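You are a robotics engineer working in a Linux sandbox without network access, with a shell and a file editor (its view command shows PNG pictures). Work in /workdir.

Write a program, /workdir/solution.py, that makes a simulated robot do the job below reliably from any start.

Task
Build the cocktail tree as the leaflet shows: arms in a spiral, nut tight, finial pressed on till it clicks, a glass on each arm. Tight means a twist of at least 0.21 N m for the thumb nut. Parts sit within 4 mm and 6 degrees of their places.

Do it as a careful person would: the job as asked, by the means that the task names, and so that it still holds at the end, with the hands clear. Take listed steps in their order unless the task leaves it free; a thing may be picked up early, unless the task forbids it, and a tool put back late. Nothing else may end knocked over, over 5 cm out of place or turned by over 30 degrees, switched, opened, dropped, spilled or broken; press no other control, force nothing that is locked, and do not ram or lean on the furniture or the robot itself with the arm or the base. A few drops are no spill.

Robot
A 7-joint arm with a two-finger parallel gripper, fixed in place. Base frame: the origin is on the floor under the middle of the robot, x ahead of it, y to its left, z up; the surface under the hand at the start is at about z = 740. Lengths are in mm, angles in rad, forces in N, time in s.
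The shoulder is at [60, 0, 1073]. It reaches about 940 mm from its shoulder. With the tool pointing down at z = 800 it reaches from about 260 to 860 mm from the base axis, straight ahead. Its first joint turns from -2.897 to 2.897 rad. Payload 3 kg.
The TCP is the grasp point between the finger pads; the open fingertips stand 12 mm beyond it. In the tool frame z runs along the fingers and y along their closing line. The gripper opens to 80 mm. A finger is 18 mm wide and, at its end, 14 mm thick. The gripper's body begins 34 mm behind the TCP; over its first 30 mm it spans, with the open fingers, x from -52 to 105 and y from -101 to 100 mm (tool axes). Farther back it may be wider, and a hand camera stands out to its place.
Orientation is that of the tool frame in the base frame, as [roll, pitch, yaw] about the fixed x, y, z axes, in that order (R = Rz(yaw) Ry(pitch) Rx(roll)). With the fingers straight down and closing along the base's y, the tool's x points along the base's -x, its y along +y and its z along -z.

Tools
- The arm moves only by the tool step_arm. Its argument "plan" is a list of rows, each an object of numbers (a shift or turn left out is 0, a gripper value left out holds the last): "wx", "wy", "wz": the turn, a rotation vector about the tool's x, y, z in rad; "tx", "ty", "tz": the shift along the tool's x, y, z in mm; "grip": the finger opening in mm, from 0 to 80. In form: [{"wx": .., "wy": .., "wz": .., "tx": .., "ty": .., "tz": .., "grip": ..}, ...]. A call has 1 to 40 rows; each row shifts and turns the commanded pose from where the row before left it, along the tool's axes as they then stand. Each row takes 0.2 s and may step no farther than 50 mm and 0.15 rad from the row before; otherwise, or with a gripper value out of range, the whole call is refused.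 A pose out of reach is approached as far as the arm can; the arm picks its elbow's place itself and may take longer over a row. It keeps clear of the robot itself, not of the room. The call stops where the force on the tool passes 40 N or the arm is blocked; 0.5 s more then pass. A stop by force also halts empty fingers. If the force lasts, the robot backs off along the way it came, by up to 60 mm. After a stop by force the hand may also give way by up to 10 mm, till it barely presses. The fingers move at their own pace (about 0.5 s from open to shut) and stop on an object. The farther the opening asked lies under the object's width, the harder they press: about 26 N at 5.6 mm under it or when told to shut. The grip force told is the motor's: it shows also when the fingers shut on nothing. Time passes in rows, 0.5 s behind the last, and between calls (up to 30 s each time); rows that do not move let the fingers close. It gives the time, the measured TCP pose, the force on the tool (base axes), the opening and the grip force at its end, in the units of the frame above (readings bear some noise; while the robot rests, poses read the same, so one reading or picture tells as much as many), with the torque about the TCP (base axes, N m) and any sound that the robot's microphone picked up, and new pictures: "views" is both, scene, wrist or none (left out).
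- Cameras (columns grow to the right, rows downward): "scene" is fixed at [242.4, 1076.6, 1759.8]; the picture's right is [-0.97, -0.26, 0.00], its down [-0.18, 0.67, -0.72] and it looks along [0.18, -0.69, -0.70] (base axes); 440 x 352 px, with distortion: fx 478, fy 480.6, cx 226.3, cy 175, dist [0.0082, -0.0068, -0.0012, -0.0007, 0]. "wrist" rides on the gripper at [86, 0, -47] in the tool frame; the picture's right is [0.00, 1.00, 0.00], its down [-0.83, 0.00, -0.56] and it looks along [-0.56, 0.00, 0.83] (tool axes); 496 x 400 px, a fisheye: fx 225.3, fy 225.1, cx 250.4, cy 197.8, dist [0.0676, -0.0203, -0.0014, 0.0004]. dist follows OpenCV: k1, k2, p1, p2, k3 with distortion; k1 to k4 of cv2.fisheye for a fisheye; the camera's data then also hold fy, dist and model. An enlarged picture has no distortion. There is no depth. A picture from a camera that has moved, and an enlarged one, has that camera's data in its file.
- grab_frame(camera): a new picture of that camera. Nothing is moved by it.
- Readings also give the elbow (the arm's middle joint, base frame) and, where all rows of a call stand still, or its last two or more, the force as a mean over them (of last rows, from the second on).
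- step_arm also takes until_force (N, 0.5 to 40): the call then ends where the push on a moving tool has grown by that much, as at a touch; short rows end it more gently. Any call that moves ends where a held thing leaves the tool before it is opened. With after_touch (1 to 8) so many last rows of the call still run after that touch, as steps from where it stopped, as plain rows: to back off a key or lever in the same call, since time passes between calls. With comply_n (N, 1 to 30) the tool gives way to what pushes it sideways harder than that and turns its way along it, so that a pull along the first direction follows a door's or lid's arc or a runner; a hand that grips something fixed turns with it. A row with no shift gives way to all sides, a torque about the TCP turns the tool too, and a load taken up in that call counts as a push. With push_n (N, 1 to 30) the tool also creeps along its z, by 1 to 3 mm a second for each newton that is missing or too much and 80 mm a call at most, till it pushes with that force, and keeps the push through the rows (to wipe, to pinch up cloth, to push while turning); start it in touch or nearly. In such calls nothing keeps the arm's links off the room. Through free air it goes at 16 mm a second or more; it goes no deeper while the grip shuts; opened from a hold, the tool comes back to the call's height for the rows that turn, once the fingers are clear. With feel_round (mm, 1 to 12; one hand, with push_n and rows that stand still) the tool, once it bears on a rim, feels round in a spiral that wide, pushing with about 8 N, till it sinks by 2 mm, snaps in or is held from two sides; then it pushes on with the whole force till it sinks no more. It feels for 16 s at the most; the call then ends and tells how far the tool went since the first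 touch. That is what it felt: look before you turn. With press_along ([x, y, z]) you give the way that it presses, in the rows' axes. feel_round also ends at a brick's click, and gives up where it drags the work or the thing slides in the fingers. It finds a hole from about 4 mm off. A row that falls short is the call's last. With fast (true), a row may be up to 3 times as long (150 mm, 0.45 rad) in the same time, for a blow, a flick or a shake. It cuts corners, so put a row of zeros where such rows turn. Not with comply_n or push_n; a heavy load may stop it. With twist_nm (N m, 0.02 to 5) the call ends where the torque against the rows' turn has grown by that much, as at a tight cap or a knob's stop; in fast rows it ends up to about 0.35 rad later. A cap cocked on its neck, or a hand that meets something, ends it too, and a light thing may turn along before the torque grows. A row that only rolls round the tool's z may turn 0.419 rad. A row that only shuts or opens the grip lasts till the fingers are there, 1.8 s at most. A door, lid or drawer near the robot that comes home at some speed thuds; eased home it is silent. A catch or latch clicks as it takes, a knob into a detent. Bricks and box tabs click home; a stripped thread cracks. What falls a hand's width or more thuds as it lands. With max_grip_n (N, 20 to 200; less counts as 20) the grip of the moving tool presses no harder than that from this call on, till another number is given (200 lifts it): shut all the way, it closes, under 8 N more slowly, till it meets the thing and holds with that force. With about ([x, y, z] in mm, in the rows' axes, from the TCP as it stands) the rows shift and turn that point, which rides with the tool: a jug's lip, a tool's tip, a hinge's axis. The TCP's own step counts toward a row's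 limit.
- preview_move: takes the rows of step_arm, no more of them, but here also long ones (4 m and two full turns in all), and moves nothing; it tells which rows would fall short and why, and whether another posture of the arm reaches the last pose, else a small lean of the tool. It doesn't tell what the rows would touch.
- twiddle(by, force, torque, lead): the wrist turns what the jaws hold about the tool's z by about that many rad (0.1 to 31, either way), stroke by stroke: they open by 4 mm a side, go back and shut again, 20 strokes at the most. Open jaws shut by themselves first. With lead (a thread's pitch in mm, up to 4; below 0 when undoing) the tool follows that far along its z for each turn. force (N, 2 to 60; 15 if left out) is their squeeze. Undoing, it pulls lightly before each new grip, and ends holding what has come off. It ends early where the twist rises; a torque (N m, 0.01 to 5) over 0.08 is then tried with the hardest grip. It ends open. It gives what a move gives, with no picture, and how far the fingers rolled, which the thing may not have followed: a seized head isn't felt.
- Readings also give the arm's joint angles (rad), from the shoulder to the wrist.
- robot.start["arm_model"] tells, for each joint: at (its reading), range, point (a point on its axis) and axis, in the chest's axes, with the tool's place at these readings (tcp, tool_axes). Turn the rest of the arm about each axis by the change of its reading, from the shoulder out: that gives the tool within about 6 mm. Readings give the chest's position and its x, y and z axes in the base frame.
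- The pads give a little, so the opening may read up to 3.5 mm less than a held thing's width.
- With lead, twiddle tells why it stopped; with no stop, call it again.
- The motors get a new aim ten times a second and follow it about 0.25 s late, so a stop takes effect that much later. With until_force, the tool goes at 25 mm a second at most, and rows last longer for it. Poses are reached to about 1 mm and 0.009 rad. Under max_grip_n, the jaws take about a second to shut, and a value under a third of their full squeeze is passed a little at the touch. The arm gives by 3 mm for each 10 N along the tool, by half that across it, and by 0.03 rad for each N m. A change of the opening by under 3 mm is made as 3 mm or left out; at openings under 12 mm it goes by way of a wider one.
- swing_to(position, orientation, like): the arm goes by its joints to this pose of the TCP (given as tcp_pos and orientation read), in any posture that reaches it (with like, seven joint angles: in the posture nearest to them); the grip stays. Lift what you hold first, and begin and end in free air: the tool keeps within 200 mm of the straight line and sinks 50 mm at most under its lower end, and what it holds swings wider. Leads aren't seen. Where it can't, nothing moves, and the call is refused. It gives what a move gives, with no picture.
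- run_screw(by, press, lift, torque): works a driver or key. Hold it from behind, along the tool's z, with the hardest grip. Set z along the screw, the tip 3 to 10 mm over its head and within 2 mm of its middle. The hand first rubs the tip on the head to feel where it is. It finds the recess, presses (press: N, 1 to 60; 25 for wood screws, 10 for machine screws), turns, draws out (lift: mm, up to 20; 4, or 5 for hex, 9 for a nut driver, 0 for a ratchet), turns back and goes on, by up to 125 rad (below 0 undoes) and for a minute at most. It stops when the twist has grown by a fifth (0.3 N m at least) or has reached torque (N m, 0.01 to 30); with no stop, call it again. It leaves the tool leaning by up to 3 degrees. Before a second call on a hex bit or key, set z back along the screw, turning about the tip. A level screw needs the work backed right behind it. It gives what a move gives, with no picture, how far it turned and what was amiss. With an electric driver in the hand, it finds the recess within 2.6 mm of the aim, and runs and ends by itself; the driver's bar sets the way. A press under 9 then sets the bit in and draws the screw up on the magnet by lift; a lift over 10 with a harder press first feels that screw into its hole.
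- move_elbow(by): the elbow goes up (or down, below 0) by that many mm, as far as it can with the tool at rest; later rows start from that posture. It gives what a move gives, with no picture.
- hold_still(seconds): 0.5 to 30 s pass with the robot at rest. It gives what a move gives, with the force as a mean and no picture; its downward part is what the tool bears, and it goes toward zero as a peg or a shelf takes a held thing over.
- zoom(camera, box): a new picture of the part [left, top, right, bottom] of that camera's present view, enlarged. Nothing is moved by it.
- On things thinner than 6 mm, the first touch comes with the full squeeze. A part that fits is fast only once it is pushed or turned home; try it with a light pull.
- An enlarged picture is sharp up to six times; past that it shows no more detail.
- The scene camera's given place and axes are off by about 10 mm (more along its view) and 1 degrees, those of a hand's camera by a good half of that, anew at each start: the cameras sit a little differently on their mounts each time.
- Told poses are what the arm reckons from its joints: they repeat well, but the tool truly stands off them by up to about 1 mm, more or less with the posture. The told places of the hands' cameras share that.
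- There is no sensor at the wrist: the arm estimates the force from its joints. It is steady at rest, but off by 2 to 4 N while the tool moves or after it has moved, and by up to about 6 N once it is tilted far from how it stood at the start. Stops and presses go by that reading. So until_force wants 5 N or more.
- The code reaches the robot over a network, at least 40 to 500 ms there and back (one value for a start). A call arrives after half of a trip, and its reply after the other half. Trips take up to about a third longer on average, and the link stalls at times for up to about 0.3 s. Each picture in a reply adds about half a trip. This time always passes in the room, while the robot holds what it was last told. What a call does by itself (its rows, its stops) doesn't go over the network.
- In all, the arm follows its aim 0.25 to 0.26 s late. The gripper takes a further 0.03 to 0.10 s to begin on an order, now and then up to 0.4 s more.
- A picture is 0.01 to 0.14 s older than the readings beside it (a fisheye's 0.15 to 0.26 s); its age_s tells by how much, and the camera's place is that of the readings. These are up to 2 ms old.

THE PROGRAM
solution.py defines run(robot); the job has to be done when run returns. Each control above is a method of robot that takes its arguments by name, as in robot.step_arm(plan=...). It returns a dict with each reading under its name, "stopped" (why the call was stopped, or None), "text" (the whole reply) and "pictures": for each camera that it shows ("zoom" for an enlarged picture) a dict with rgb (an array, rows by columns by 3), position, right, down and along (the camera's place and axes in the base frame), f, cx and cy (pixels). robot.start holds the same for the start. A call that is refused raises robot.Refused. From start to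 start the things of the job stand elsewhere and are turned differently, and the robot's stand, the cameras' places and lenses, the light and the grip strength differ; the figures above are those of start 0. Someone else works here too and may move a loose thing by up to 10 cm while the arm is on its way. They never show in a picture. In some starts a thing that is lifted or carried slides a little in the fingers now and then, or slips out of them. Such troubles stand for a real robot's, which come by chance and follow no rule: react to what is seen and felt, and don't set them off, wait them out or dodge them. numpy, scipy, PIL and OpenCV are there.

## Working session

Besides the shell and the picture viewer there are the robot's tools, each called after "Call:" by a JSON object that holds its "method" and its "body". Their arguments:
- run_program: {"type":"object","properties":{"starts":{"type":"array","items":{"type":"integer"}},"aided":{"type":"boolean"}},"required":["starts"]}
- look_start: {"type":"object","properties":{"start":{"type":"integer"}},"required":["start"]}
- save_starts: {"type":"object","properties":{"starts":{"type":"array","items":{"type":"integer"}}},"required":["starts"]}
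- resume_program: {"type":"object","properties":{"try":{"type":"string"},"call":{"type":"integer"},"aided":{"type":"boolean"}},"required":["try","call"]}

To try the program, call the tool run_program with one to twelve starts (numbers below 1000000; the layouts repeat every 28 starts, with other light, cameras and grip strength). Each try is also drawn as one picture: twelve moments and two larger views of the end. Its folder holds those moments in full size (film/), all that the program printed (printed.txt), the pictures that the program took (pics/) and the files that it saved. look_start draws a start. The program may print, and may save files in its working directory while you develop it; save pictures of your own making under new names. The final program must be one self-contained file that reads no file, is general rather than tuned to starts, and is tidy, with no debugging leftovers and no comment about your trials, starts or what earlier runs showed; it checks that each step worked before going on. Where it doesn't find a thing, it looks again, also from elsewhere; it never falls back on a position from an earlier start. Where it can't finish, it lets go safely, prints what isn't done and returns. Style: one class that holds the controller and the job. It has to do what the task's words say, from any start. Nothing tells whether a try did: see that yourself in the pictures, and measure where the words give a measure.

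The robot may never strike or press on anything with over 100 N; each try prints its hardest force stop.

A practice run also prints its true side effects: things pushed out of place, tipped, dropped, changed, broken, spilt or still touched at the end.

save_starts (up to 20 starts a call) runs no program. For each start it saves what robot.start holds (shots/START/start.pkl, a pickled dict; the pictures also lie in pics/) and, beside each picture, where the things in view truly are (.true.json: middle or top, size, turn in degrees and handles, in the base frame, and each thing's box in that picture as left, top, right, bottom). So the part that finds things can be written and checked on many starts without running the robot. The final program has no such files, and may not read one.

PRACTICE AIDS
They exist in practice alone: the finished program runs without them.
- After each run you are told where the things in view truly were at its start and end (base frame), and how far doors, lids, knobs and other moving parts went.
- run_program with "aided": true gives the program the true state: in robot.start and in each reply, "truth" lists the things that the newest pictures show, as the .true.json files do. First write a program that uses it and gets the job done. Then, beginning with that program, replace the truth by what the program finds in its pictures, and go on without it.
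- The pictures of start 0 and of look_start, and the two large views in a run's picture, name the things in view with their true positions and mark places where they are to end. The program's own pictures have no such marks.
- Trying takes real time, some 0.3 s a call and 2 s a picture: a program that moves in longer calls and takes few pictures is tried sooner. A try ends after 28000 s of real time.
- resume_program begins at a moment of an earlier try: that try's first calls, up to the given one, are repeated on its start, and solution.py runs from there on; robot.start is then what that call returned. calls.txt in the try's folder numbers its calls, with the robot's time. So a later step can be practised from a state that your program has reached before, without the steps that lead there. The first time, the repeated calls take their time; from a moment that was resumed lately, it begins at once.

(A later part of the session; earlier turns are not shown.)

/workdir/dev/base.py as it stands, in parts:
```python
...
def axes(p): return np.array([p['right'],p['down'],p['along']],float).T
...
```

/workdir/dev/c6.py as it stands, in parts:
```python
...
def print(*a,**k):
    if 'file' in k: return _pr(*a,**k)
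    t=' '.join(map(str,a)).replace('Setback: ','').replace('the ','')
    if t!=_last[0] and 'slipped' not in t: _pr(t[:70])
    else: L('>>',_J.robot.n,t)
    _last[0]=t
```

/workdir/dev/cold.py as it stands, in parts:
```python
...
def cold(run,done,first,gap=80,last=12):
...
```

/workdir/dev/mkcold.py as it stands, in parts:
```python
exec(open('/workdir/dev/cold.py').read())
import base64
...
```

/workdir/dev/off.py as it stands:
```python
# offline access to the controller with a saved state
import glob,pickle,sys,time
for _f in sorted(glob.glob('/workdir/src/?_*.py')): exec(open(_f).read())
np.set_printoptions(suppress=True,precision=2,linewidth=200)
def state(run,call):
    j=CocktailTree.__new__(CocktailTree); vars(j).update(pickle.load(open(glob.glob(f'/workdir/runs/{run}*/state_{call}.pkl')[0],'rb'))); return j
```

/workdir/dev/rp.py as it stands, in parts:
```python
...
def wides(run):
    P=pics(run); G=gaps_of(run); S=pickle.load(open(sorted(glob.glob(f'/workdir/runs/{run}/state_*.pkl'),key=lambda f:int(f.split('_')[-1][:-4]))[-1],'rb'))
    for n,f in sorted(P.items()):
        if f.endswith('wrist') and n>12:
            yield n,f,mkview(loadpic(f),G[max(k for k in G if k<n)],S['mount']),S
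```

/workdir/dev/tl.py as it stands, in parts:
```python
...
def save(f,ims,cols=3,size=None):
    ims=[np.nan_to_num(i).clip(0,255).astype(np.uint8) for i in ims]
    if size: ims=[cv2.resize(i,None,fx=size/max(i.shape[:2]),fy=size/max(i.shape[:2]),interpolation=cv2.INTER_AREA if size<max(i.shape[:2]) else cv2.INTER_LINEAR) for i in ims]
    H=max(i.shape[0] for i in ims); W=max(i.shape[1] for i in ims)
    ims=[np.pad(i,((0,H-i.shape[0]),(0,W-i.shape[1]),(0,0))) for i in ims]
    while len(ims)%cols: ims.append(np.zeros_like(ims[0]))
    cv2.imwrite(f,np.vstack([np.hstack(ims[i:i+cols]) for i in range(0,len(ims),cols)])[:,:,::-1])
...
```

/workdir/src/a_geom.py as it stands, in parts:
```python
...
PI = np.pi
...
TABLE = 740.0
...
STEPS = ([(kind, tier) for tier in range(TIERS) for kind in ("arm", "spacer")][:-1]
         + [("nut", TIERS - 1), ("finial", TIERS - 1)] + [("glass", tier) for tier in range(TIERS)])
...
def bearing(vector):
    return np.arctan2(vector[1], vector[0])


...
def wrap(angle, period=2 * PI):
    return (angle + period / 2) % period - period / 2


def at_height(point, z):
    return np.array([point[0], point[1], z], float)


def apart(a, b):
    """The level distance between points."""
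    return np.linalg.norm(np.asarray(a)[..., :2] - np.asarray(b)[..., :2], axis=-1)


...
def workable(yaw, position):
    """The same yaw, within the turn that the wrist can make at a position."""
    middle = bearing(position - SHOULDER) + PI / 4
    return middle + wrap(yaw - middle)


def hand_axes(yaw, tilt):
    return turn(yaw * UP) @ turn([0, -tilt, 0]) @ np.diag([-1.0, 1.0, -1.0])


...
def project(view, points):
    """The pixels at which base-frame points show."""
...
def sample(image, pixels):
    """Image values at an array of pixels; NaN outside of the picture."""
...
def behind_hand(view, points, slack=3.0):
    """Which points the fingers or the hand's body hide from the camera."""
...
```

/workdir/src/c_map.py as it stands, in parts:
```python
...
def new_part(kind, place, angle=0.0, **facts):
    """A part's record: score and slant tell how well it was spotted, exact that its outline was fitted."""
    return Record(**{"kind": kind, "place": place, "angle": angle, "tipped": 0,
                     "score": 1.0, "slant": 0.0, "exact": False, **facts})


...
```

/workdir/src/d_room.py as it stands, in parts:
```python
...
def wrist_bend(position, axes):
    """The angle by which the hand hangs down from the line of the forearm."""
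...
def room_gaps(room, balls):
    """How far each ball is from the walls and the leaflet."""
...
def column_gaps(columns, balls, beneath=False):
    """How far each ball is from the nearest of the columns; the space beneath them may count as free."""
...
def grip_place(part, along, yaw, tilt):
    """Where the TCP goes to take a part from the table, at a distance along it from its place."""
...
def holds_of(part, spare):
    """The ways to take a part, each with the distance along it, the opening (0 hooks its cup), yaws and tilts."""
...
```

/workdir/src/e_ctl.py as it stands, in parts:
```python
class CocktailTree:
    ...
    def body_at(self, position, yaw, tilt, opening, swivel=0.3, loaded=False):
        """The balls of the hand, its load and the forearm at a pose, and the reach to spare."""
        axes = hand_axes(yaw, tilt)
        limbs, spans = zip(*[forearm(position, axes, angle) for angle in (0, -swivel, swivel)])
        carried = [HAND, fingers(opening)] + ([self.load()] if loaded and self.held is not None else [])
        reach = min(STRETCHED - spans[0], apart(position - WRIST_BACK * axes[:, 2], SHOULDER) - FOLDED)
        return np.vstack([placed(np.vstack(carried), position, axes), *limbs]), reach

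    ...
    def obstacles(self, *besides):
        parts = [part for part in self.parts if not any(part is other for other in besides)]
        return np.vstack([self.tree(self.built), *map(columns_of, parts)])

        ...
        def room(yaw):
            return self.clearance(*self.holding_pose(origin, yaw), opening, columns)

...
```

Call:
{"method": "run_program", "body": {"starts": [0,1,2,3,4,5,6,7,8,9,10,11]}}

```text
start 0: the program ran to its end; ended at 2591 s after 926 calls; force stops 0; side effects: none; picture: runs/033_start0/film.png
truly, at the start (base frame, mm): tree arm middle [506.0, 488.0, 746.0], turned -107.0 degrees; banded shooter glass middle [408.0, -235.0, 768.0], turned 66.0 degrees; tree spacer middle [352.0, -143.0, 747.0], turned -42.0 degrees; tree arm middle [495.0, 315.0, 746.0], turned -116.0 degrees; banded shooter glass middle [647.0, -388.0, 768.0], turned -94.0 degrees; tree spacer middle [307.0, -76.0, 747.0], turned 42.0 degrees; tree arm middle [384.0, 93.0, 746.0], turned -125.0 degrees; banded shooter glass middle [384.0, -351.0, 768.0], turned 40.0 degrees; tree spacer middle [331.0, -35.0, 747.0], turned 144.0 degrees; tree arm middle [654.0, 409.0, 746.0], turned -37.0 degrees; banded shooter glass middle [539.0, -375.0, 768.0], turned 145.0 degrees; tree spacer middle [516.0, -447.0, 747.0], turned 134.0 degrees; tree arm middle [746.0, 257.0, 746.0], turned 17.0 degrees; banded shooter glass middle [643.0, -538.0, 768.0], turned -81.0 degrees; tree spacer middle [573.0, -313.0, 747.0], turned 126.0 degrees; tree arm middle [655.0, 105.0, 746.0], turned 52.0 degrees
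truly, at the end (base frame, mm): tree arm middle [473.0, 12.0, 906.0], turned 134.0 degrees; banded shooter glass middle [421.0, -48.0, 801.0], turned 7.0 degrees; tree spacer middle [508.0, -24.0, 789.0], turned -123.0 degrees; tree arm middle [544.0, -60.0, 828.0], turned -46.0 degrees; banded shooter glass middle [596.0, -1.0, 879.0], turned -4.0 degrees; tree spacer middle [508.0, -24.0, 815.0], turned 34.0 degrees; tree arm middle [460.0, -38.0, 776.0], turned -165.0 degrees; banded shooter glass middle [485.0, -112.0, 827.0], turned 55.0 degrees; tree spacer middle [508.0, -25.0, 867.0], turned -78.0 degrees; tree arm middle [522.0, 24.0, 880.0], turned 74.0 degrees; banded shooter glass middle [572.0, -89.0, 853.0], turned -170.0 degrees; tree spacer middle [508.0, -25.0, 893.0], turned -112.0 degrees; tree arm middle [557.0, -12.0, 854.0], turned 14.0 degrees; banded shooter glass middle [620.0, -173.0, 768.0], turned -48.0 degrees; tree spacer middle [509.0, -24.0, 841.0], turned -135.0 degrees; tree arm middle [496.0, -73.0, 802.0], turned -105.0 degrees
83 DROP spacer 0 row 11/13 r 66 z 243
168 DROP arm 2 row 7/14 r 160 z 206
351 DROP nut 5 row 5/19 r 354 z 102
419 DROP finial 5 row 7/17 r 128 z 192
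425 hand has no room to take finial.
449 no finial is in sight.
451 hand has no room to take finial.
475 no finial is in sight.
477 hand has no room to take finial.
501 no finial is in sight.
503 hand has no room to take finial.
527 no finial is in sight.
529 hand has no room to take finial.
529 GAVE UP finial 5
634 DROP glass 5 row 16/27 r 143 z 268
658 no glass is in sight.
923 Stopped, as no glass is in sight. Not done: glass 6.

start 1: the program ran to its end; ended at 1823 s after 777 calls; force stops 0; side effects: none; picture: runs/033_start1/film.png
truly, at the start (base frame, mm): tree arm middle [103.0, 677.0, 746.0], turned -120.0 degrees; banded shooter glass middle [586.0, 174.0, 768.0], turned 108.0 degrees; tree spacer middle [483.0, 76.0, 747.0], turned 26.0 degrees; tree arm middle [225.0, 385.0, 746.0], turned 8.0 degrees; banded shooter glass middle [570.0, 88.0, 768.0], turned 24.0 degrees; tree spacer middle [507.0, 217.0, 747.0], turned -118.0 degrees; tree arm middle [343.0, 495.0, 746.0], turned 17.0 degrees; banded shooter glass middle [823.0, 198.0, 768.0], turned -6.0 degrees; tree spacer middle [266.0, 252.0, 747.0], turned -24.0 degrees; tree arm middle [280.0, 841.0, 746.0], turned 158.0 degrees; banded shooter glass middle [675.0, 2.0, 768.0], turned 122.0 degrees; tree spacer middle [531.0, -114.0, 747.0], turned 178.0 degrees; tree arm middle [307.0, 623.0, 746.0], turned 108.0 degrees; banded shooter glass middle [687.0, 141.0, 768.0], turned 170.0 degrees; tree spacer middle [490.0, 15.0, 747.0], turned 74.0 degrees; tree arm middle [421.0, 618.0, 746.0], turned 95.0 degrees
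truly, at the end (base frame, mm): tree arm middle [453.0, 386.0, 854.0], turned 59.0 degrees; banded shooter glass middle [383.0, 264.0, 801.0], turned 3.0 degrees; tree spacer middle [427.0, 342.0, 841.0], turned 52.0 degrees; tree arm middle [402.0, 298.0, 776.0], turned -120.0 degrees; banded shooter glass middle [518.0, 341.0, 853.0], turned -141.0 degrees; tree spacer middle [427.0, 342.0, 789.0], turned 161.0 degrees; tree arm middle [452.0, 298.0, 802.0], turned -60.0 degrees; banded shooter glass middle [530.0, 309.0, 760.0], turned -62.0 degrees; tree spacer middle [427.0, 342.0, 815.0], turned -20.0 degrees; tree arm middle [376.0, 343.0, 906.0], turned 179.0 degrees; banded shooter glass middle [383.0, 421.0, 905.0], turned -43.0 degrees; tree spacer middle [427.0, 342.0, 893.0], turned -172.0 degrees; tree arm middle [477.0, 342.0, 828.0], turned -1.0 degrees; banded shooter glass middle [472.0, 264.0, 827.0], turned -41.0 degrees; tree spacer middle [427.0, 343.0, 867.0], turned 85.0 degrees; tree arm middle [402.0, 386.0, 880.0], turned 119.0 degrees
36 DROP arm 0 row 17/24 r 96 z 238
101 fingers met something on their way in.
274 DROP spacer 4 row 5/18 r 327 z 104
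342 DROP nut 5 row 3/16 r 215 z 100
412 DROP finial 5 row 7/15 r 110 z 194
545 DROP glass 4 row 11/22 r 194 z 234
565 hand has no room to take glass.
606 no glass is in sight.
623 hand has no room to take glass.
648 no glass is in sight.
666 hand has no room to take glass.
690 no glass is in sight.
708 hand has no room to take glass.
732 no glass is in sight.
750 hand has no room to take glass.
774 no glass is in sight.
774 Stopped, as no glass is in sight. Not done: glass 6.

start 2: the program ran to its end; ended at 1170 s after 594 calls; force stops 0; side effects: none; picture: runs/033_start2/film.png
truly, at the start (base frame, mm): tree arm middle [530.0, 480.0, 746.0], turned -15.0 degrees; banded shooter glass middle [603.0, -254.0, 768.0], turned 72.0 degrees; tree spacer middle [519.0, -314.0, 747.0], turned -63.0 degrees; tree arm middle [458.0, 348.0, 746.0], turned 8.0 degrees; banded shooter glass middle [549.0, -149.0, 768.0], turned 34.0 degrees; tree spacer middle [337.0, -178.0, 747.0], turned 40.0 degrees; tree arm middle [403.0, 217.0, 746.0], turned -61.0 degrees; banded shooter glass middle [471.0, -269.0, 768.0], turned 145.0 degrees; tree spacer middle [350.0, -111.0, 747.0], turned -159.0 degrees; tree arm middle [681.0, 555.0, 746.0], turned 104.0 degrees; banded shooter glass middle [709.0, -369.0, 768.0], turned -120.0 degrees; tree spacer middle [436.0, -322.0, 747.0], turned 36.0 degrees; tree arm middle [660.0, 388.0, 746.0], turned -22.0 degrees; banded shooter glass middle [335.0, -337.0, 768.0], turned 154.0 degrees; tree spacer middle [395.0, 2.0, 747.0], turned 55.0 degrees; tree arm middle [607.0, 234.0, 746.0], turned 127.0 degrees
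truly, at the end (base frame, mm): tree arm middle [558.0, 130.0, 880.0], turned 74.0 degrees; banded shooter glass middle [606.0, 17.0, 853.0], turned 102.0 degrees; tree spacer middle [544.0, 81.0, 841.0], turned 137.0 degrees; tree arm middle [579.0, 46.0, 828.0], turned -46.0 degrees; banded shooter glass middle [457.0, 57.0, 801.0], turned -71.0 degrees; tree spacer middle [544.0, 82.0, 815.0], turned 140.0 degrees; tree arm middle [530.0, 33.0, 802.0], turned -105.0 degrees; banded shooter glass middle [631.0, 105.0, 879.0], turned -139.0 degrees; tree spacer middle [544.0, 81.0, 893.0], turned -30.0 degrees; tree arm middle [508.0, 118.0, 906.0], turned 134.0 degrees; banded shooter glass middle [480.0, 146.0, 931.0], turned -151.0 degrees; tree spacer middle [544.0, 82.0, 867.0], turned 1.0 degrees; tree arm middle [593.0, 94.0, 854.0], turned 14.0 degrees; banded shooter glass middle [569.0, 168.0, 905.0], turned -115.0 degrees; tree spacer middle [544.0, 81.0, 789.0], turned -132.0 degrees; tree arm middle [495.0, 69.0, 776.0], turned -165.0 degrees
104 DROP spacer 1 row 6/15 r 117 z 169
180 DROP arm 3 row 1/16 r 290 z 93
193 fingers missed arm.
347 DROP nut 5 row 4/12 r 108 z 210
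399 DROP finial 5 row 4/15 r 164 z 120
547 DROP glass 5 row 14/25 r 122 z 255
592 The cocktail tree is built.

start 3: the program ran to its end; ended at 1075 s after 581 calls; force stops 0; side effects: none; picture: runs/033_start3/film.png
truly, at the start (base frame, mm): tree arm middle [854.0, 46.0, 746.0], turned -10.0 degrees; banded shooter glass middle [342.0, -307.0, 768.0], turned 28.0 degrees; tree spacer middle [255.0, -265.0, 747.0], turned 170.0 degrees; tree arm middle [761.0, -133.0, 746.0], turned 74.0 degrees; banded shooter glass middle [348.0, -518.0, 768.0], turned 70.0 degrees; tree spacer middle [84.0, -371.0, 747.0], turned -133.0 degrees; tree arm middle [666.0, -72.0, 746.0], turned 94.0 degrees; banded shooter glass middle [356.0, -636.0, 768.0], turned 65.0 degrees; tree spacer middle [286.0, -188.0, 747.0], turned -76.0 degrees; tree arm middle [884.0, -169.0, 746.0], turned -20.0 degrees; banded shooter glass middle [194.0, -622.0, 768.0], turned 56.0 degrees; tree spacer middle [448.0, -109.0, 747.0], turned -20.0 degrees; tree arm middle [549.0, -102.0, 746.0], turned 71.0 degrees; banded shooter glass middle [311.0, -409.0, 768.0], turned 93.0 degrees; tree spacer middle [38.0, -338.0, 747.0], turned 170.0 degrees; tree arm middle [817.0, -296.0, 746.0], turned 23.0 degrees
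truly, at the end (base frame, mm): tree arm middle [543.0, -226.0, 906.0], turned 89.0 degrees; banded shooter glass middle [464.0, -232.0, 801.0], turned -91.0 degrees; tree spacer middle [542.0, -277.0, 841.0], turned -176.0 degrees; tree arm middle [542.0, -327.0, 828.0], turned -91.0 degrees; banded shooter glass middle [464.0, -322.0, 827.0], turned 114.0 degrees; tree spacer middle [542.0, -277.0, 893.0], turned -142.0 degrees; tree arm middle [498.0, -302.0, 802.0], turned -150.0 degrees; banded shooter glass middle [619.0, -324.0, 879.0], turned 125.0 degrees; tree spacer middle [542.0, -277.0, 815.0], turned -93.0 degrees; tree arm middle [586.0, -253.0, 880.0], turned 28.0 degrees; banded shooter glass middle [544.0, -187.0, 931.0], turned -109.0 degrees; tree spacer middle [543.0, -277.0, 789.0], turned 73.0 degrees; tree arm middle [498.0, -252.0, 776.0], turned 150.0 degrees; banded shooter glass middle [622.0, -235.0, 905.0], turned -58.0 degrees; tree spacer middle [542.0, -276.0, 867.0], turned 169.0 degrees; tree arm middle [585.0, -303.0, 854.0], turned -31.0 degrees
130 DROP arm 2 row 3/32 r 240 z 94
224 DROP spacer 3 row 13/22 r 176 z 182
365 DROP nut 5 row 12/22 r 167 z 172
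433 DROP finial 5 row 10/16 r 70 z 244
502 DROP glass 2 row 5/12 r 187 z 144
579 The cocktail tree is built.

start 4: the program ran to its end; ended at 1210 s after 546 calls; force stops 0; side effects: none; picture: runs/033_start4/film.png
truly, at the start (base frame, mm): tree arm middle [103.0, 707.0, 746.0], turned 50.0 degrees; banded shooter glass middle [531.0, -25.0, 768.0], turned -177.0 degrees; tree spacer middle [455.0, 214.0, 747.0], turned 29.0 degrees; tree arm middle [161.0, 552.0, 746.0], turned 36.0 degrees; banded shooter glass middle [321.0, 139.0, 768.0], turned 38.0 degrees; tree spacer middle [294.0, 360.0, 747.0], turned 2.0 degrees; tree arm middle [227.0, 434.0, 746.0], turned -5.0 degrees; banded shooter glass middle [773.0, 199.0, 768.0], turned -52.0 degrees; tree spacer middle [530.0, 156.0, 747.0], turned 105.0 degrees; tree arm middle [307.0, 758.0, 746.0], turned 49.0 degrees; banded shooter glass middle [592.0, 58.0, 768.0], turned 12.0 degrees; tree spacer middle [600.0, -51.0, 747.0], turned -115.0 degrees; tree arm middle [303.0, 612.0, 746.0], turned 59.0 degrees; banded shooter glass middle [471.0, 145.0, 768.0], turned 176.0 degrees; tree spacer middle [528.0, 103.0, 747.0], turned -128.0 degrees; tree arm middle [401.0, 536.0, 746.0], turned 58.0 degrees
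truly, at the end (base frame, mm): tree arm middle [452.0, 386.0, 853.0], turned 60.0 degrees; banded shooter glass middle [531.0, -25.0, 768.0], turned -177.0 degrees; tree spacer middle [427.0, 342.0, 789.0], turned -81.0 degrees; tree arm middle [477.0, 342.0, 826.0], turned 0.0 degrees; banded shooter glass middle [321.0, 139.0, 768.0], turned 38.0 degrees; tree spacer middle [427.0, 342.0, 816.0], turned -74.0 degrees; tree arm middle [402.0, 298.0, 776.0], turned -120.0 degrees; banded shooter glass middle [773.0, 199.0, 768.0], turned -52.0 degrees; tree spacer middle [427.0, 342.0, 869.0], turned 74.0 degrees; tree arm middle [402.0, 386.0, 879.0], turned 120.0 degrees; banded shooter glass middle [592.0, 58.0, 768.0], turned 12.0 degrees; tree spacer middle [427.0, 342.0, 842.0], turned 138.0 degrees; tree arm middle [452.0, 298.0, 800.0], turned -60.0 degrees; banded shooter glass middle [744.0, 56.0, 768.0], turned 58.0 degrees; tree spacer middle [427.0, 342.0, 895.0], turned -56.0 degrees; tree arm middle [452.0, 453.0, 753.0], turned -72.0 degrees
36 DROP arm 0 row 21/29 r 96 z 206
44 arm is not where it seemed.
55 fingers missed arm.
249 arm is not where it seemed.
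350 DROP spacer 4 row 4/14 r 173 z 119
391 no arm is in sight.
397 hand has no room to take arm.
424 no arm is in sight.
430 hand has no room to take arm.
457 no arm is in sight.
467 arm is not where it seemed.
502 no arm is in sight.
508 hand has no room to take arm.
535 no arm is in sight.
541 hand has no room to take arm.
541 Stopped, as hand has no room to take arm. Not done: arm 6, nut, finial

start 5: the program ran to its end; ended at 1422 s after 670 calls; force stops 0; side effects: none; picture: runs/033_start5/film.png
truly, at the start (base frame, mm): tree arm middle [69.0, 767.0, 746.0], turned 155.0 degrees; banded shooter glass middle [631.0, 268.0, 768.0], turned -31.0 degrees; tree spacer middle [452.0, 318.0, 747.0], turned -150.0 degrees; tree arm middle [153.0, 648.0, 746.0], turned 10.0 degrees; banded shooter glass middle [551.0, 257.0, 768.0], turned 7.0 degrees; tree spacer middle [487.0, 98.0, 747.0], turned 175.0 degrees; tree arm middle [243.0, 461.0, 746.0], turned -42.0 degrees; banded shooter glass middle [567.0, -60.0, 768.0], turned -146.0 degrees; tree spacer middle [398.0, 136.0, 747.0], turned -68.0 degrees; tree arm middle [273.0, 840.0, 746.0], turned -172.0 degrees; banded shooter glass middle [356.0, 311.0, 768.0], turned 86.0 degrees; tree spacer middle [571.0, 63.0, 747.0], turned -8.0 degrees; tree arm middle [309.0, 736.0, 746.0], turned 32.0 degrees; banded shooter glass middle [714.0, 299.0, 768.0], turned 135.0 degrees; tree spacer middle [439.0, 49.0, 747.0], turned 53.0 degrees; tree arm middle [415.0, 603.0, 746.0], turned 5.0 degrees
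truly, at the end (base frame, mm): tree arm middle [376.0, 442.0, 902.0], turned -180.0 degrees; banded shooter glass middle [631.0, 268.0, 768.0], turned -31.0 degrees; tree spacer middle [426.0, 442.0, 789.0], turned -75.0 degrees; tree arm middle [477.0, 442.0, 826.0], turned 0.0 degrees; banded shooter glass middle [551.0, 257.0, 768.0], turned 7.0 degrees; tree spacer middle [427.0, 441.0, 842.0], turned 8.0 degrees; tree arm middle [402.0, 398.0, 776.0], turned -120.0 degrees; banded shooter glass middle [567.0, -60.0, 768.0], turned -146.0 degrees; tree spacer middle [427.0, 442.0, 815.0], turned -136.0 degrees; tree arm middle [402.0, 486.0, 879.0], turned 120.0 degrees; banded shooter glass middle [356.0, 311.0, 768.0], turned 86.0 degrees; tree spacer middle [427.0, 442.0, 895.0], turned 103.0 degrees; tree arm middle [452.0, 486.0, 852.0], turned 60.0 degrees; banded shooter glass middle [714.0, 299.0, 768.0], turned 135.0 degrees; tree spacer middle [427.0, 442.0, 869.0], turned -92.0 degrees; tree arm middle [452.0, 398.0, 800.0], turned -60.0 degrees
48 DROP arm 0 row 1/16 r 163 z 94
144 fingers met something on their way in.
150 arm is not where it seemed.
185 DROP spacer 2 row 11/22 r 154 z 157
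279 arm is not where it seemed.
376 DROP nut 5 row 13/16 r 72 z 246
400 no nut is in sight.
665 GAVE UP nut 5
667 Stopped, as no nut is in sight. Not done: glass 1, glass 2, glass 3, g

start 6: the program ran to its end; ended at 1039 s after 493 calls; force stops 0; side effects: none; picture: runs/033_start6/film.png
truly, at the start (base frame, mm): tree arm middle [518.0, 403.0, 746.0], turned -152.0 degrees; banded shooter glass middle [350.0, -74.0, 768.0], turned 62.0 degrees; tree spacer middle [496.0, 176.0, 747.0], turned -36.0 degrees; tree arm middle [390.0, 294.0, 746.0], turned -73.0 degrees; banded shooter glass middle [344.0, -363.0, 768.0], turned 40.0 degrees; tree spacer middle [260.0, -155.0, 747.0], turned 109.0 degrees; tree arm middle [330.0, 155.0, 746.0], turned 91.0 degrees; banded shooter glass middle [637.0, -349.0, 768.0], turned -122.0 degrees; tree spacer middle [396.0, -181.0, 747.0], turned -52.0 degrees; tree arm middle [709.0, 455.0, 746.0], turned 156.0 degrees; banded shooter glass middle [438.0, -413.0, 768.0], turned 87.0 degrees; tree arm middle [690.0, 302.0, 746.0], turned 154.0 degrees; banded shooter glass middle [551.0, -304.0, 768.0], turned -136.0 degrees; tree spacer middle [275.0, -478.0, 747.0], turned -116.0 degrees; tree arm middle [562.0, 229.0, 746.0], turned -21.0 degrees; banded shooter glass middle [368.0, -254.0, 768.0], turned 118.0 degrees
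truly, at the end (base frame, mm): tree arm middle [522.0, 24.0, 853.0], turned 15.0 degrees; banded shooter glass middle [350.0, -74.0, 768.0], turned 62.0 degrees; tree arm middle [509.0, -25.0, 826.0], turned -45.0 degrees; banded shooter glass middle [344.0, -363.0, 768.0], turned 40.0 degrees; tree arm middle [425.0, -3.0, 776.0], turned -164.0 degrees; banded shooter glass middle [483.0, -364.0, 768.0], turned -40.0 degrees; tree spacer middle [519.0, -78.0, 751.0], turned -126.0 degrees; tree arm middle [486.0, 60.0, 879.0], turned 75.0 degrees; banded shooter glass middle [198.0, -365.0, 768.0], turned -161.0 degrees; tree spacer middle [473.0, 11.0, 842.0], turned 61.0 degrees; tree arm middle [346.0, 75.0, 746.0], turned 156.0 degrees; banded shooter glass middle [561.0, -462.0, 768.0], turned 59.0 degrees; tree spacer middle [473.0, 11.0, 868.0], turned -23.0 degrees; tree arm middle [460.0, -38.0, 800.0], turned -105.0 degrees; banded shooter glass middle [338.0, -221.0, 768.0], turned 14.0 degrees; thumb nut middle [470.0, -191.0, 747.0], turned 156.0 degrees
109 DROP spacer 1 row 6/16 r 135 z 160
189 DROP arm 3 row 29/34 r 56 z 236
243 arm is not where it seemed.
272 spacer is no longer there.
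303 hand has no room to take spacer.
343 spacer is no longer there.
427 no spacer is in sight.
429 hand has no room to take spacer.
467 spacer is no longer there.
489 no spacer is in sight.
489 Stopped, as no spacer is in sight. Not done: spacer 5, arm 6, nut, fin

start 7: the program ran to its end; ended at 1035 s after 557 calls; force stops 0; side effects: none; picture: runs/033_start7/film.png
truly, at the start (base frame, mm): tree arm middle [510.0, 414.0, 746.0], turned 3.0 degrees; banded shooter glass middle [348.0, -150.0, 768.0], turned 130.0 degrees; tree spacer middle [376.0, -90.0, 747.0], turned 76.0 degrees; tree arm middle [425.0, 329.0, 746.0], turned -1.0 degrees; banded shooter glass middle [255.0, -238.0, 768.0], turned 87.0 degrees; tree spacer middle [437.0, -374.0, 747.0], turned 56.0 degrees; tree arm middle [408.0, 268.0, 746.0], turned -20.0 degrees; banded shooter glass middle [437.0, -281.0, 768.0], turned -127.0 degrees; tree spacer middle [337.0, 64.0, 747.0], turned 44.0 degrees; tree arm middle [570.0, 171.0, 746.0], turned 151.0 degrees; banded shooter glass middle [507.0, -225.0, 768.0], turned -98.0 degrees; tree spacer middle [318.0, -447.0, 747.0], turned -133.0 degrees; tree arm middle [364.0, 173.0, 746.0], turned -36.0 degrees; banded shooter glass middle [368.0, -233.0, 768.0], turned 74.0 degrees; tree spacer middle [230.0, -388.0, 747.0], turned 153.0 degrees; tree arm middle [678.0, 260.0, 746.0], turned 50.0 degrees
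truly, at the end (base frame, mm): tree arm middle [437.0, 47.0, 906.0], turned 134.0 degrees; banded shooter glass middle [387.0, -12.0, 801.0], turned 10.0 degrees; tree spacer middle [473.0, 11.0, 789.0], turned 151.0 degrees; tree arm middle [487.0, 59.0, 880.0], turned 74.0 degrees; banded shooter glass middle [498.0, 97.0, 905.0], turned -111.0 degrees; tree spacer middle [473.0, 11.0, 841.0], turned 12.0 degrees; tree arm middle [508.0, -25.0, 828.0], turned -46.0 degrees; banded shooter glass middle [561.0, 34.0, 879.0], turned -68.0 degrees; tree spacer middle [473.0, 11.0, 815.0], turned 87.0 degrees; tree arm middle [460.0, -38.0, 802.0], turned -105.0 degrees; banded shooter glass middle [450.0, -76.0, 827.0], turned 52.0 degrees; tree spacer middle [473.0, 10.0, 893.0], turned -42.0 degrees; tree arm middle [424.0, -2.0, 776.0], turned -165.0 degrees; banded shooter glass middle [536.0, -54.0, 853.0], turned 74.0 degrees; tree spacer middle [473.0, 11.0, 867.0], turned 35.0 degrees; tree arm middle [522.0, 24.0, 854.0], turned 14.0 degrees
110 DROP spacer 1 row 6/16 r 81 z 206
184 DROP arm 3 row 16/19 r 78 z 243
324 DROP nut 5 row 11/16 r 89 z 226
404 DROP finial 5 row 8/15 r 90 z 215
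514 DROP glass 4 row 13/33 r 166 z 159
555 The cocktail tree is built.

start 8: the program ran to its end; ended at 1270 s after 612 calls; force stops 0; side effects: none; picture: runs/033_start8/film.png
truly, at the start (base frame, mm): tree arm middle [154.0, 720.0, 746.0], turned -84.0 degrees; banded shooter glass middle [761.0, 167.0, 768.0], turned -157.0 degrees; tree spacer middle [697.0, 78.0, 747.0], turned -95.0 degrees; tree arm middle [210.0, 540.0, 746.0], turned 37.0 degrees; banded shooter glass middle [311.0, 269.0, 768.0], turned -83.0 degrees; tree spacer middle [506.0, -104.0, 747.0], turned -139.0 degrees; tree arm middle [279.0, 400.0, 746.0], turned 73.0 degrees; banded shooter glass middle [510.0, -7.0, 768.0], turned 81.0 degrees; tree spacer middle [477.0, 142.0, 747.0], turned 177.0 degrees; tree arm middle [311.0, 692.0, 746.0], turned 31.0 degrees; banded shooter glass middle [421.0, 211.0, 768.0], turned 8.0 degrees; tree spacer middle [414.0, 79.0, 747.0], turned -59.0 degrees; tree arm middle [362.0, 628.0, 746.0], turned 41.0 degrees; banded shooter glass middle [709.0, -35.0, 768.0], turned 106.0 degrees; tree spacer middle [584.0, 100.0, 747.0], turned 110.0 degrees; tree arm middle [398.0, 515.0, 746.0], turned 56.0 degrees
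truly, at the end (base frame, mm): tree arm middle [426.0, 343.0, 906.0], turned 179.0 degrees; banded shooter glass middle [567.0, 342.0, 853.0], turned -82.0 degrees; tree spacer middle [477.0, 342.0, 867.0], turned 3.0 degrees; tree arm middle [502.0, 386.0, 854.0], turned 59.0 degrees; banded shooter glass middle [522.0, 265.0, 827.0], turned -40.0 degrees; tree spacer middle [477.0, 341.0, 893.0], turned 64.0 degrees; tree arm middle [452.0, 298.0, 776.0], turned -120.0 degrees; banded shooter glass middle [523.0, 420.0, 879.0], turned 141.0 degrees; tree spacer middle [476.0, 342.0, 789.0], turned 126.0 degrees; tree arm middle [452.0, 386.0, 880.0], turned 119.0 degrees; banded shooter glass middle [432.0, 264.0, 801.0], turned -6.0 degrees; tree spacer middle [476.0, 342.0, 841.0], turned -125.0 degrees; tree arm middle [527.0, 342.0, 828.0], turned -1.0 degrees; banded shooter glass middle [387.0, 343.0, 931.0], turned 92.0 degrees; tree spacer middle [476.0, 343.0, 815.0], turned -135.0 degrees; tree arm middle [502.0, 298.0, 802.0], turned -60.0 degrees
31 DROP arm 0 row 21/29 r 99 z 207
206 spacer is no longer there.
260 DROP spacer 4 row 5/17 r 303 z 111
316 DROP nut 5 row 3/16 r 109 z 107
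384 DROP finial 5 row 10/23 r 173 z 142
445 glass is not where it seemed.
467 glass is no longer there.
569 DROP glass 4 row 10/21 r 140 z 239
610 The cocktail tree is built.

start 9: the program ran to its end; ended at 2903 s after 1135 calls; force stops 0; side effects: none; picture: runs/033_start9/film.png
truly, at the start (base frame, mm): tree arm middle [529.0, 526.0, 746.0], turned -70.0 degrees; banded shooter glass middle [431.0, -273.0, 768.0], turned -121.0 degrees; tree spacer middle [630.0, 161.0, 747.0], turned 132.0 degrees; tree arm middle [445.0, 285.0, 746.0], turned -36.0 degrees; banded shooter glass middle [459.0, -124.0, 768.0], turned 155.0 degrees; tree spacer middle [634.0, -253.0, 747.0], turned 65.0 degrees; tree arm middle [398.0, 199.0, 746.0], turned 136.0 degrees; banded shooter glass middle [352.0, -453.0, 768.0], turned -129.0 degrees; tree spacer middle [227.0, -193.0, 747.0], turned -16.0 degrees; tree arm middle [804.0, 375.0, 746.0], turned -28.0 degrees; banded shooter glass middle [373.0, -146.0, 768.0], turned -61.0 degrees; tree spacer middle [391.0, -41.0, 747.0], turned -83.0 degrees; tree arm middle [629.0, 359.0, 746.0], turned -16.0 degrees; banded shooter glass middle [644.0, -360.0, 768.0], turned 35.0 degrees; tree spacer middle [561.0, -409.0, 747.0], turned -177.0 degrees; tree arm middle [571.0, 312.0, 746.0], turned -38.0 degrees
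truly, at the end (base frame, mm): tree arm middle [522.0, 95.0, 879.0], turned 73.0 degrees; banded shooter glass middle [572.0, -18.0, 853.0], turned -136.0 degrees; tree spacer middle [508.0, 46.0, 815.0], turned 63.0 degrees; tree arm middle [495.0, -3.0, 802.0], turned -105.0 degrees; banded shooter glass middle [461.0, -125.0, 768.0], turned 155.0 degrees; tree spacer middle [509.0, 46.0, 841.0], turned 33.0 degrees; tree arm middle [460.0, 33.0, 776.0], turned -165.0 degrees; banded shooter glass middle [534.0, 133.0, 905.0], turned -84.0 degrees; tree spacer middle [508.0, 47.0, 867.0], turned -130.0 degrees; tree arm middle [473.0, 82.0, 905.0], turned 134.0 degrees; banded shooter glass middle [422.0, 23.0, 801.0], turned -151.0 degrees; tree spacer middle [509.0, 46.0, 789.0], turned -9.0 degrees; tree arm middle [557.0, 59.0, 854.0], turned 14.0 degrees; banded shooter glass middle [596.0, 68.0, 879.0], turned 159.0 degrees; tree spacer middle [508.0, 46.0, 892.0], turned -68.0 degrees; tree arm middle [544.0, 10.0, 828.0], turned -45.0 degrees
40 arm's hub caught on pole.
64 DROP spacer 0 row 5/17 r 103 z 190
242 DROP arm 4 row 9/34 r 297 z 92
333 DROP nut 5 row 1/13 r 180 z 119
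400 DROP finial 5 row 18/30 r 155 z 177
408 finial is not where it seemed.
525 GAVE UP finial 5
673 DROP glass 3 row 6/21 r 325 z 122
845 no glass is in sight.
1132 Stopped, as no glass is in sight. Not done: glass 6.

start 10: the program ran to its end; ended at 1413 s after 636 calls; force stops 0; side effects: ct nut on the floor; picture: runs/033_start10/film.png
truly, at the start (base frame, mm): tree arm middle [52.0, 797.0, 746.0], turned -127.0 degrees; banded shooter glass middle [375.0, 176.0, 768.0], turned 2.0 degrees; tree spacer middle [478.0, 78.0, 747.0], turned -159.0 degrees; tree arm middle [103.0, 632.0, 746.0], turned -5.0 degrees; banded shooter glass middle [609.0, 144.0, 768.0], turned 60.0 degrees; tree spacer middle [405.0, -12.0, 747.0], turned -147.0 degrees; tree arm middle [192.0, 532.0, 746.0], turned 176.0 degrees; banded shooter glass middle [414.0, 291.0, 768.0], turned -73.0 degrees; tree spacer middle [348.0, 300.0, 747.0], turned -119.0 degrees; tree arm middle [200.0, 767.0, 746.0], turned 53.0 degrees; banded shooter glass middle [480.0, -5.0, 768.0], turned 41.0 degrees; tree spacer middle [279.0, 295.0, 747.0], turned 44.0 degrees; tree arm middle [387.0, 713.0, 746.0], turned -79.0 degrees; banded shooter glass middle [548.0, 240.0, 768.0], turned 136.0 degrees; tree spacer middle [482.0, 127.0, 747.0], turned 12.0 degrees; tree arm middle [213.0, 414.0, 746.0], turned -122.0 degrees
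truly, at the end (base frame, mm): tree arm middle [402.0, 486.0, 852.0], turned 60.0 degrees; banded shooter glass middle [375.0, 176.0, 768.0], turned 2.0 degrees; tree spacer middle [377.0, 442.0, 868.0], turned 120.0 degrees; tree arm middle [427.0, 442.0, 826.0], turned 1.0 degrees; banded shooter glass middle [609.0, 144.0, 768.0], turned 60.0 degrees; tree spacer middle [377.0, 442.0, 894.0], turned -138.0 degrees; tree arm middle [403.0, 398.0, 801.0], turned -59.0 degrees; banded shooter glass middle [414.0, 291.0, 768.0], turned -73.0 degrees; tree spacer middle [377.0, 442.0, 815.0], turned -115.0 degrees; tree arm middle [326.0, 442.0, 901.0], turned -180.0 degrees; banded shooter glass middle [480.0, -5.0, 768.0], turned 41.0 degrees; tree spacer middle [377.0, 442.0, 789.0], turned 68.0 degrees; tree arm middle [352.0, 486.0, 878.0], turned 120.0 degrees; banded shooter glass middle [548.0, 240.0, 768.0], turned 136.0 degrees; tree spacer middle [376.0, 442.0, 841.0], turned 43.0 degrees; tree arm middle [352.0, 398.0, 776.0], turned -120.0 degrees
30 DROP arm 0 row 1/13 r 143 z 93
86 fingers missed arm.
173 DROP spacer 2 row 8/16 r 129 z 191
342 DROP nut 5 row 11/14 r 54 z 244
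366 no nut is in sight.
631 GAVE UP nut 5
633 Stopped, as no nut is in sight. Not done: glass 1, glass 2, glass 3, g

start 11: the program ran to its end; ended at 1050 s after 500 calls; force stops 0; side effects: none; picture: runs/033_start11/film.png
truly, at the start (base frame, mm): tree arm middle [111.0, 731.0, 746.0], turned 158.0 degrees; banded shooter glass middle [657.0, 105.0, 768.0], turned 56.0 degrees; tree spacer middle [388.0, 271.0, 747.0], turned 24.0 degrees; tree arm middle [160.0, 548.0, 746.0], turned -115.0 degrees; banded shooter glass middle [507.0, 16.0, 768.0], turned 161.0 degrees; tree spacer middle [582.0, 133.0, 747.0], turned 112.0 degrees; tree arm middle [256.0, 371.0, 746.0], turned -105.0 degrees; banded shooter glass middle [641.0, -27.0, 768.0], turned -51.0 degrees; tree spacer middle [656.0, 179.0, 747.0], turned 6.0 degrees; tree arm middle [329.0, 813.0, 746.0], turned 23.0 degrees; banded shooter glass middle [726.0, 261.0, 768.0], turned -79.0 degrees; tree spacer middle [539.0, -88.0, 747.0], turned -140.0 degrees; tree arm middle [291.0, 713.0, 746.0], turned 11.0 degrees; banded shooter glass middle [489.0, 147.0, 768.0], turned -126.0 degrees; tree spacer middle [346.0, 160.0, 747.0], turned 21.0 degrees; tree arm middle [348.0, 581.0, 746.0], turned 0.0 degrees
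truly, at the end (base frame, mm): tree arm middle [402.0, 436.0, 879.0], turned 120.0 degrees; banded shooter glass middle [657.0, 105.0, 768.0], turned 56.0 degrees; tree spacer middle [427.0, 392.0, 789.0], turned -18.0 degrees; tree arm middle [477.0, 392.0, 826.0], turned 0.0 degrees; banded shooter glass middle [507.0, 16.0, 768.0], turned 161.0 degrees; tree spacer middle [427.0, 392.0, 842.0], turned 40.0 degrees; tree arm middle [402.0, 348.0, 776.0], turned -120.0 degrees; banded shooter glass middle [750.0, 46.0, 768.0], turned 18.0 degrees; tree spacer middle [426.0, 392.0, 868.0], turned 142.0 degrees; tree arm middle [389.0, 499.0, 754.0], turned -66.0 degrees; banded shooter glass middle [726.0, 261.0, 768.0], turned -79.0 degrees; tree spacer middle [427.0, 392.0, 895.0], turned 48.0 degrees; tree arm middle [452.0, 436.0, 853.0], turned 60.0 degrees; banded shooter glass middle [489.0, 147.0, 768.0], turned -126.0 degrees; tree spacer middle [427.0, 392.0, 816.0], turned -38.0 degrees; tree arm middle [452.0, 348.0, 800.0], turned -60.0 degrees
239 DROP spacer 4 row 3/18 r 409 z 92
300 DROP arm 5 row 18/30 r 103 z 207
329 arm is not where it seemed.
364 no arm is in sight.
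373 arm is not where it seemed.
408 no arm is in sight.
417 arm is not where it seemed.
422 hand has no room to take arm.
451 arm is not where it seemed.
474 no arm is in sight.
483 arm is not where it seemed.
495 Stopped, as arm is not where it seemed. Not done: arm 6, nut, finial,
```

```bash
cd /workdir && cat > dev/mos.py <<'E'
# mosaic of the table from the last wide pictures: mos.py out run:call ...
exec(open('/workdir/dev/cold.py').read())
ims=[]
for a in sys.argv[2:]:
    run,call=a.split(':'); W=[w for w in wides(run) if int(call)-24<w[0]<=int(call)]; S=W[0][3]; room=S['room']
    x,y=np.meshgrid(np.arange(480,-270,-2.2),np.arange(630,-630,-2.2),indexing='ij')
    pts=room.origin+np.stack([x,y,x*0+8],-1)@room.axes.T; best=np.full(x.shape,1e9); im=np.zeros(x.shape+(3,))
    for n,f,v,_ in W:
        c=sample(v.rgb,project(v,pts)); d=apart(pts,v.eye)+1e4*(behind_hand(v,pts)|~np.isfinite(c[...,0])); m=d<best; im[m]=c[m]; best[m]=d[m]
    ims.append(cv2.putText(np.nan_to_num(im).astype(np.uint8),a,(3,14),0,.5,(255,255,0),1))
save(sys.argv[1],ims,2)
E
python3 dev/mos.py v/t20.png 033_start0:448 033_start0:657 033_start5:399 033_start9:524 033_start9:844 033_start6:426
```

```text
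(no output)
```

View /workdir/v/t20.png

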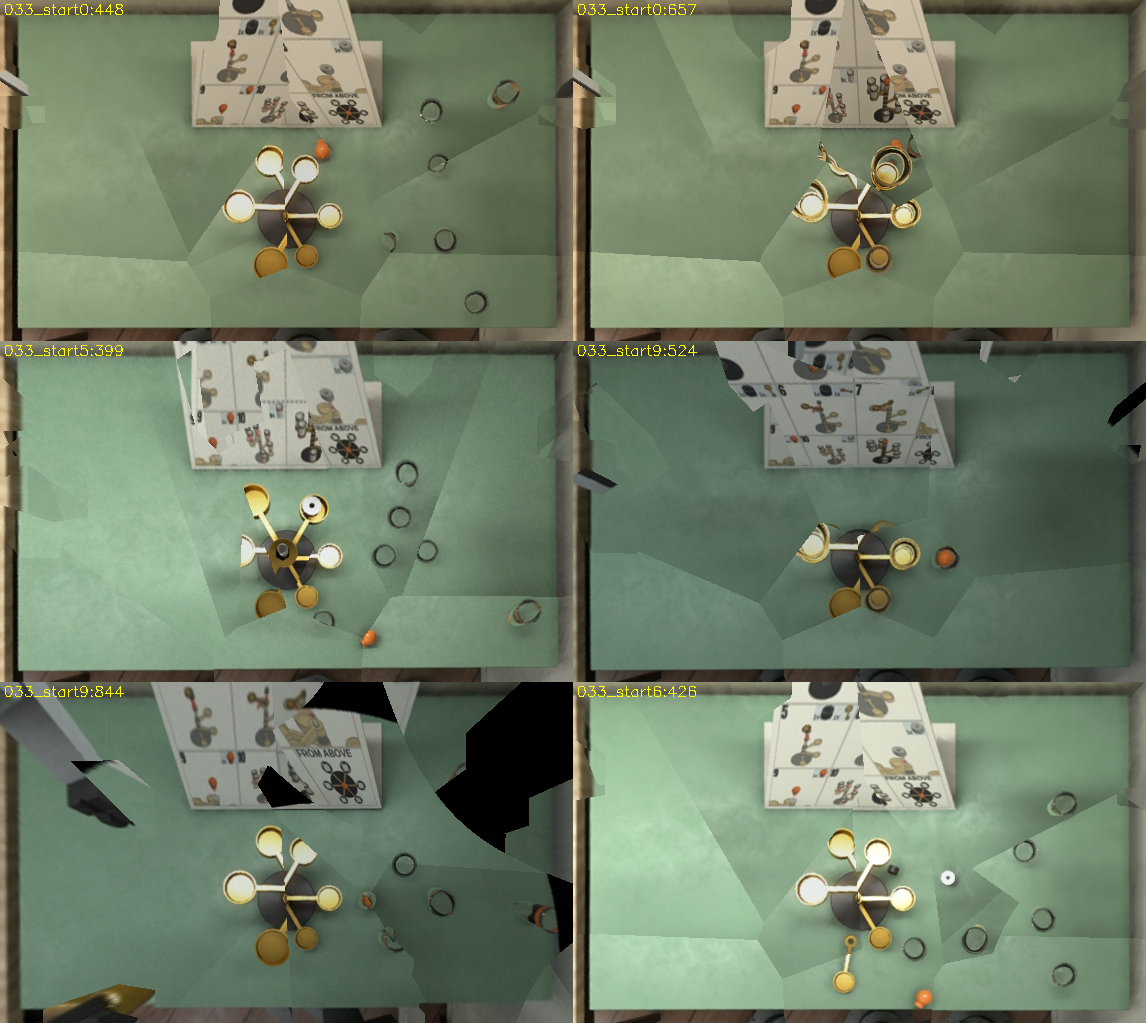

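```bash
cd /workdir && cat > /tmp/t7.py <<'E'
exec(open('/workdir/dev/off.py').read())
def last(run): return state(run,max(int(f.split('_')[-1][:-4]) for f in glob.glob(f'/workdir/runs/{run}/state_*.pkl')))
def terms(j,position,yaw,tilt,opening,columns,b):
    balls,reach=j.body_at(position,yaw,tilt,opening)
    return np.array([column_gaps(columns,balls,b).min(),room_gaps(j.room,balls).min()-6,reach,18+40*wrist_bend(position,hand_axes(yaw,tilt))])
for run,kind,place,tip,ang,done in (('033_start6','spacer',(519,-78),1,-126,9),('033_start1','glass',(530,309),1,-62,18),('033_start0','finial',(627,-140),0,0,12)):
    j=last(run); j.built=STEPS[:done]
    q=[p for p in j.parts+j.doubted if p.kind==kind and apart(p.place,place)<50]
    print(run,'foot',j.foot,[(p.place[:2],p.tipped,p.exact,round(np.degrees(p.angle))) for p in q][:2])
    p=q[0] if q else new_part(kind,at_height(place,TABLE),np.radians(ang),tipped=tip); p.exact=True
    j.parts=[p]; C=j.obstacles(p); R=[]
    for along,op,yaws,tilts in holds_of(p,True):
      for tilt in np.arange(-0.9,0.4,0.1):
        for yaw in workable(np.arange(72)*PI/36,p.place):
            pos=grip_place(p,along,yaw,tilt); t=terms(j,pos,yaw,tilt,op,C,True)
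            R.append((t.min(),round(np.degrees(wrap(yaw-bearing(p.place-j.foot)))),round(tilt,1),t,terms(j,pos,yaw,tilt,op,C,False)[0]))
    for r in sorted(R,key=lambda r:-r[0])[:5]: print('   %.1f'%r[0],*r[1:4],'%.1f'%r[4])
E
python3 /tmp/t7.py
```

```text
033_start6 foot [472.59  11.72 740.  ] [(array([516.73, -74.17]), 0, False, 0)]
   -1.9 23 -0.8 [ -1.87   0.06 157.72  69.4 ] -16.9
   -1.9 18 -0.6 [ -1.88  39.25 203.94  57.76] -16.9
   -1.9 23 -0.6 [ -1.91  43.04 199.12  58.89] -17.6
   -2.2 33 -0.7 [ -2.24  13.07 169.67  65.99] -18.1
   -2.3 28 -0.7 [ -2.3   17.08 173.64  65.16] -16.8
033_start1 foot [427.09 341.62 740.  ] []
   4.1 33 -0.7 [ 4.05  9.95 73.18 76.1 ] -17.6
   3.5 38 -0.7 [ 3.51  7.18 70.47 76.72] -18.6
   2.8 18 -0.8 [ 3.58  2.85 66.13 78.91] -13.5
   2.3 28 -0.7 [ 2.31 13.82 76.8  75.28] -17.4
   1.9 18 -0.7 [ 1.91 24.73 86.64 72.99] -13.7
033_start0 foot [507.67 -24.96 740.  ] [(array([ 628.38, -139.23]), 0, False, 0)]
   5.9 43 -0.1 [  5.91  14.01 178.52  42.01] 5.9
   4.4 48 -0.1 [  4.43  12.04 178.97  41.87] 4.4
   3.7 38 -0.1 [  3.68  16.42 178.2   42.11] 3.4
   2.8 53 -0.1 [  2.76   5.49 179.56  41.68] 2.8
   2.6 38 -0.2 [  3.61   2.63 157.7   48.21] 3.6
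```

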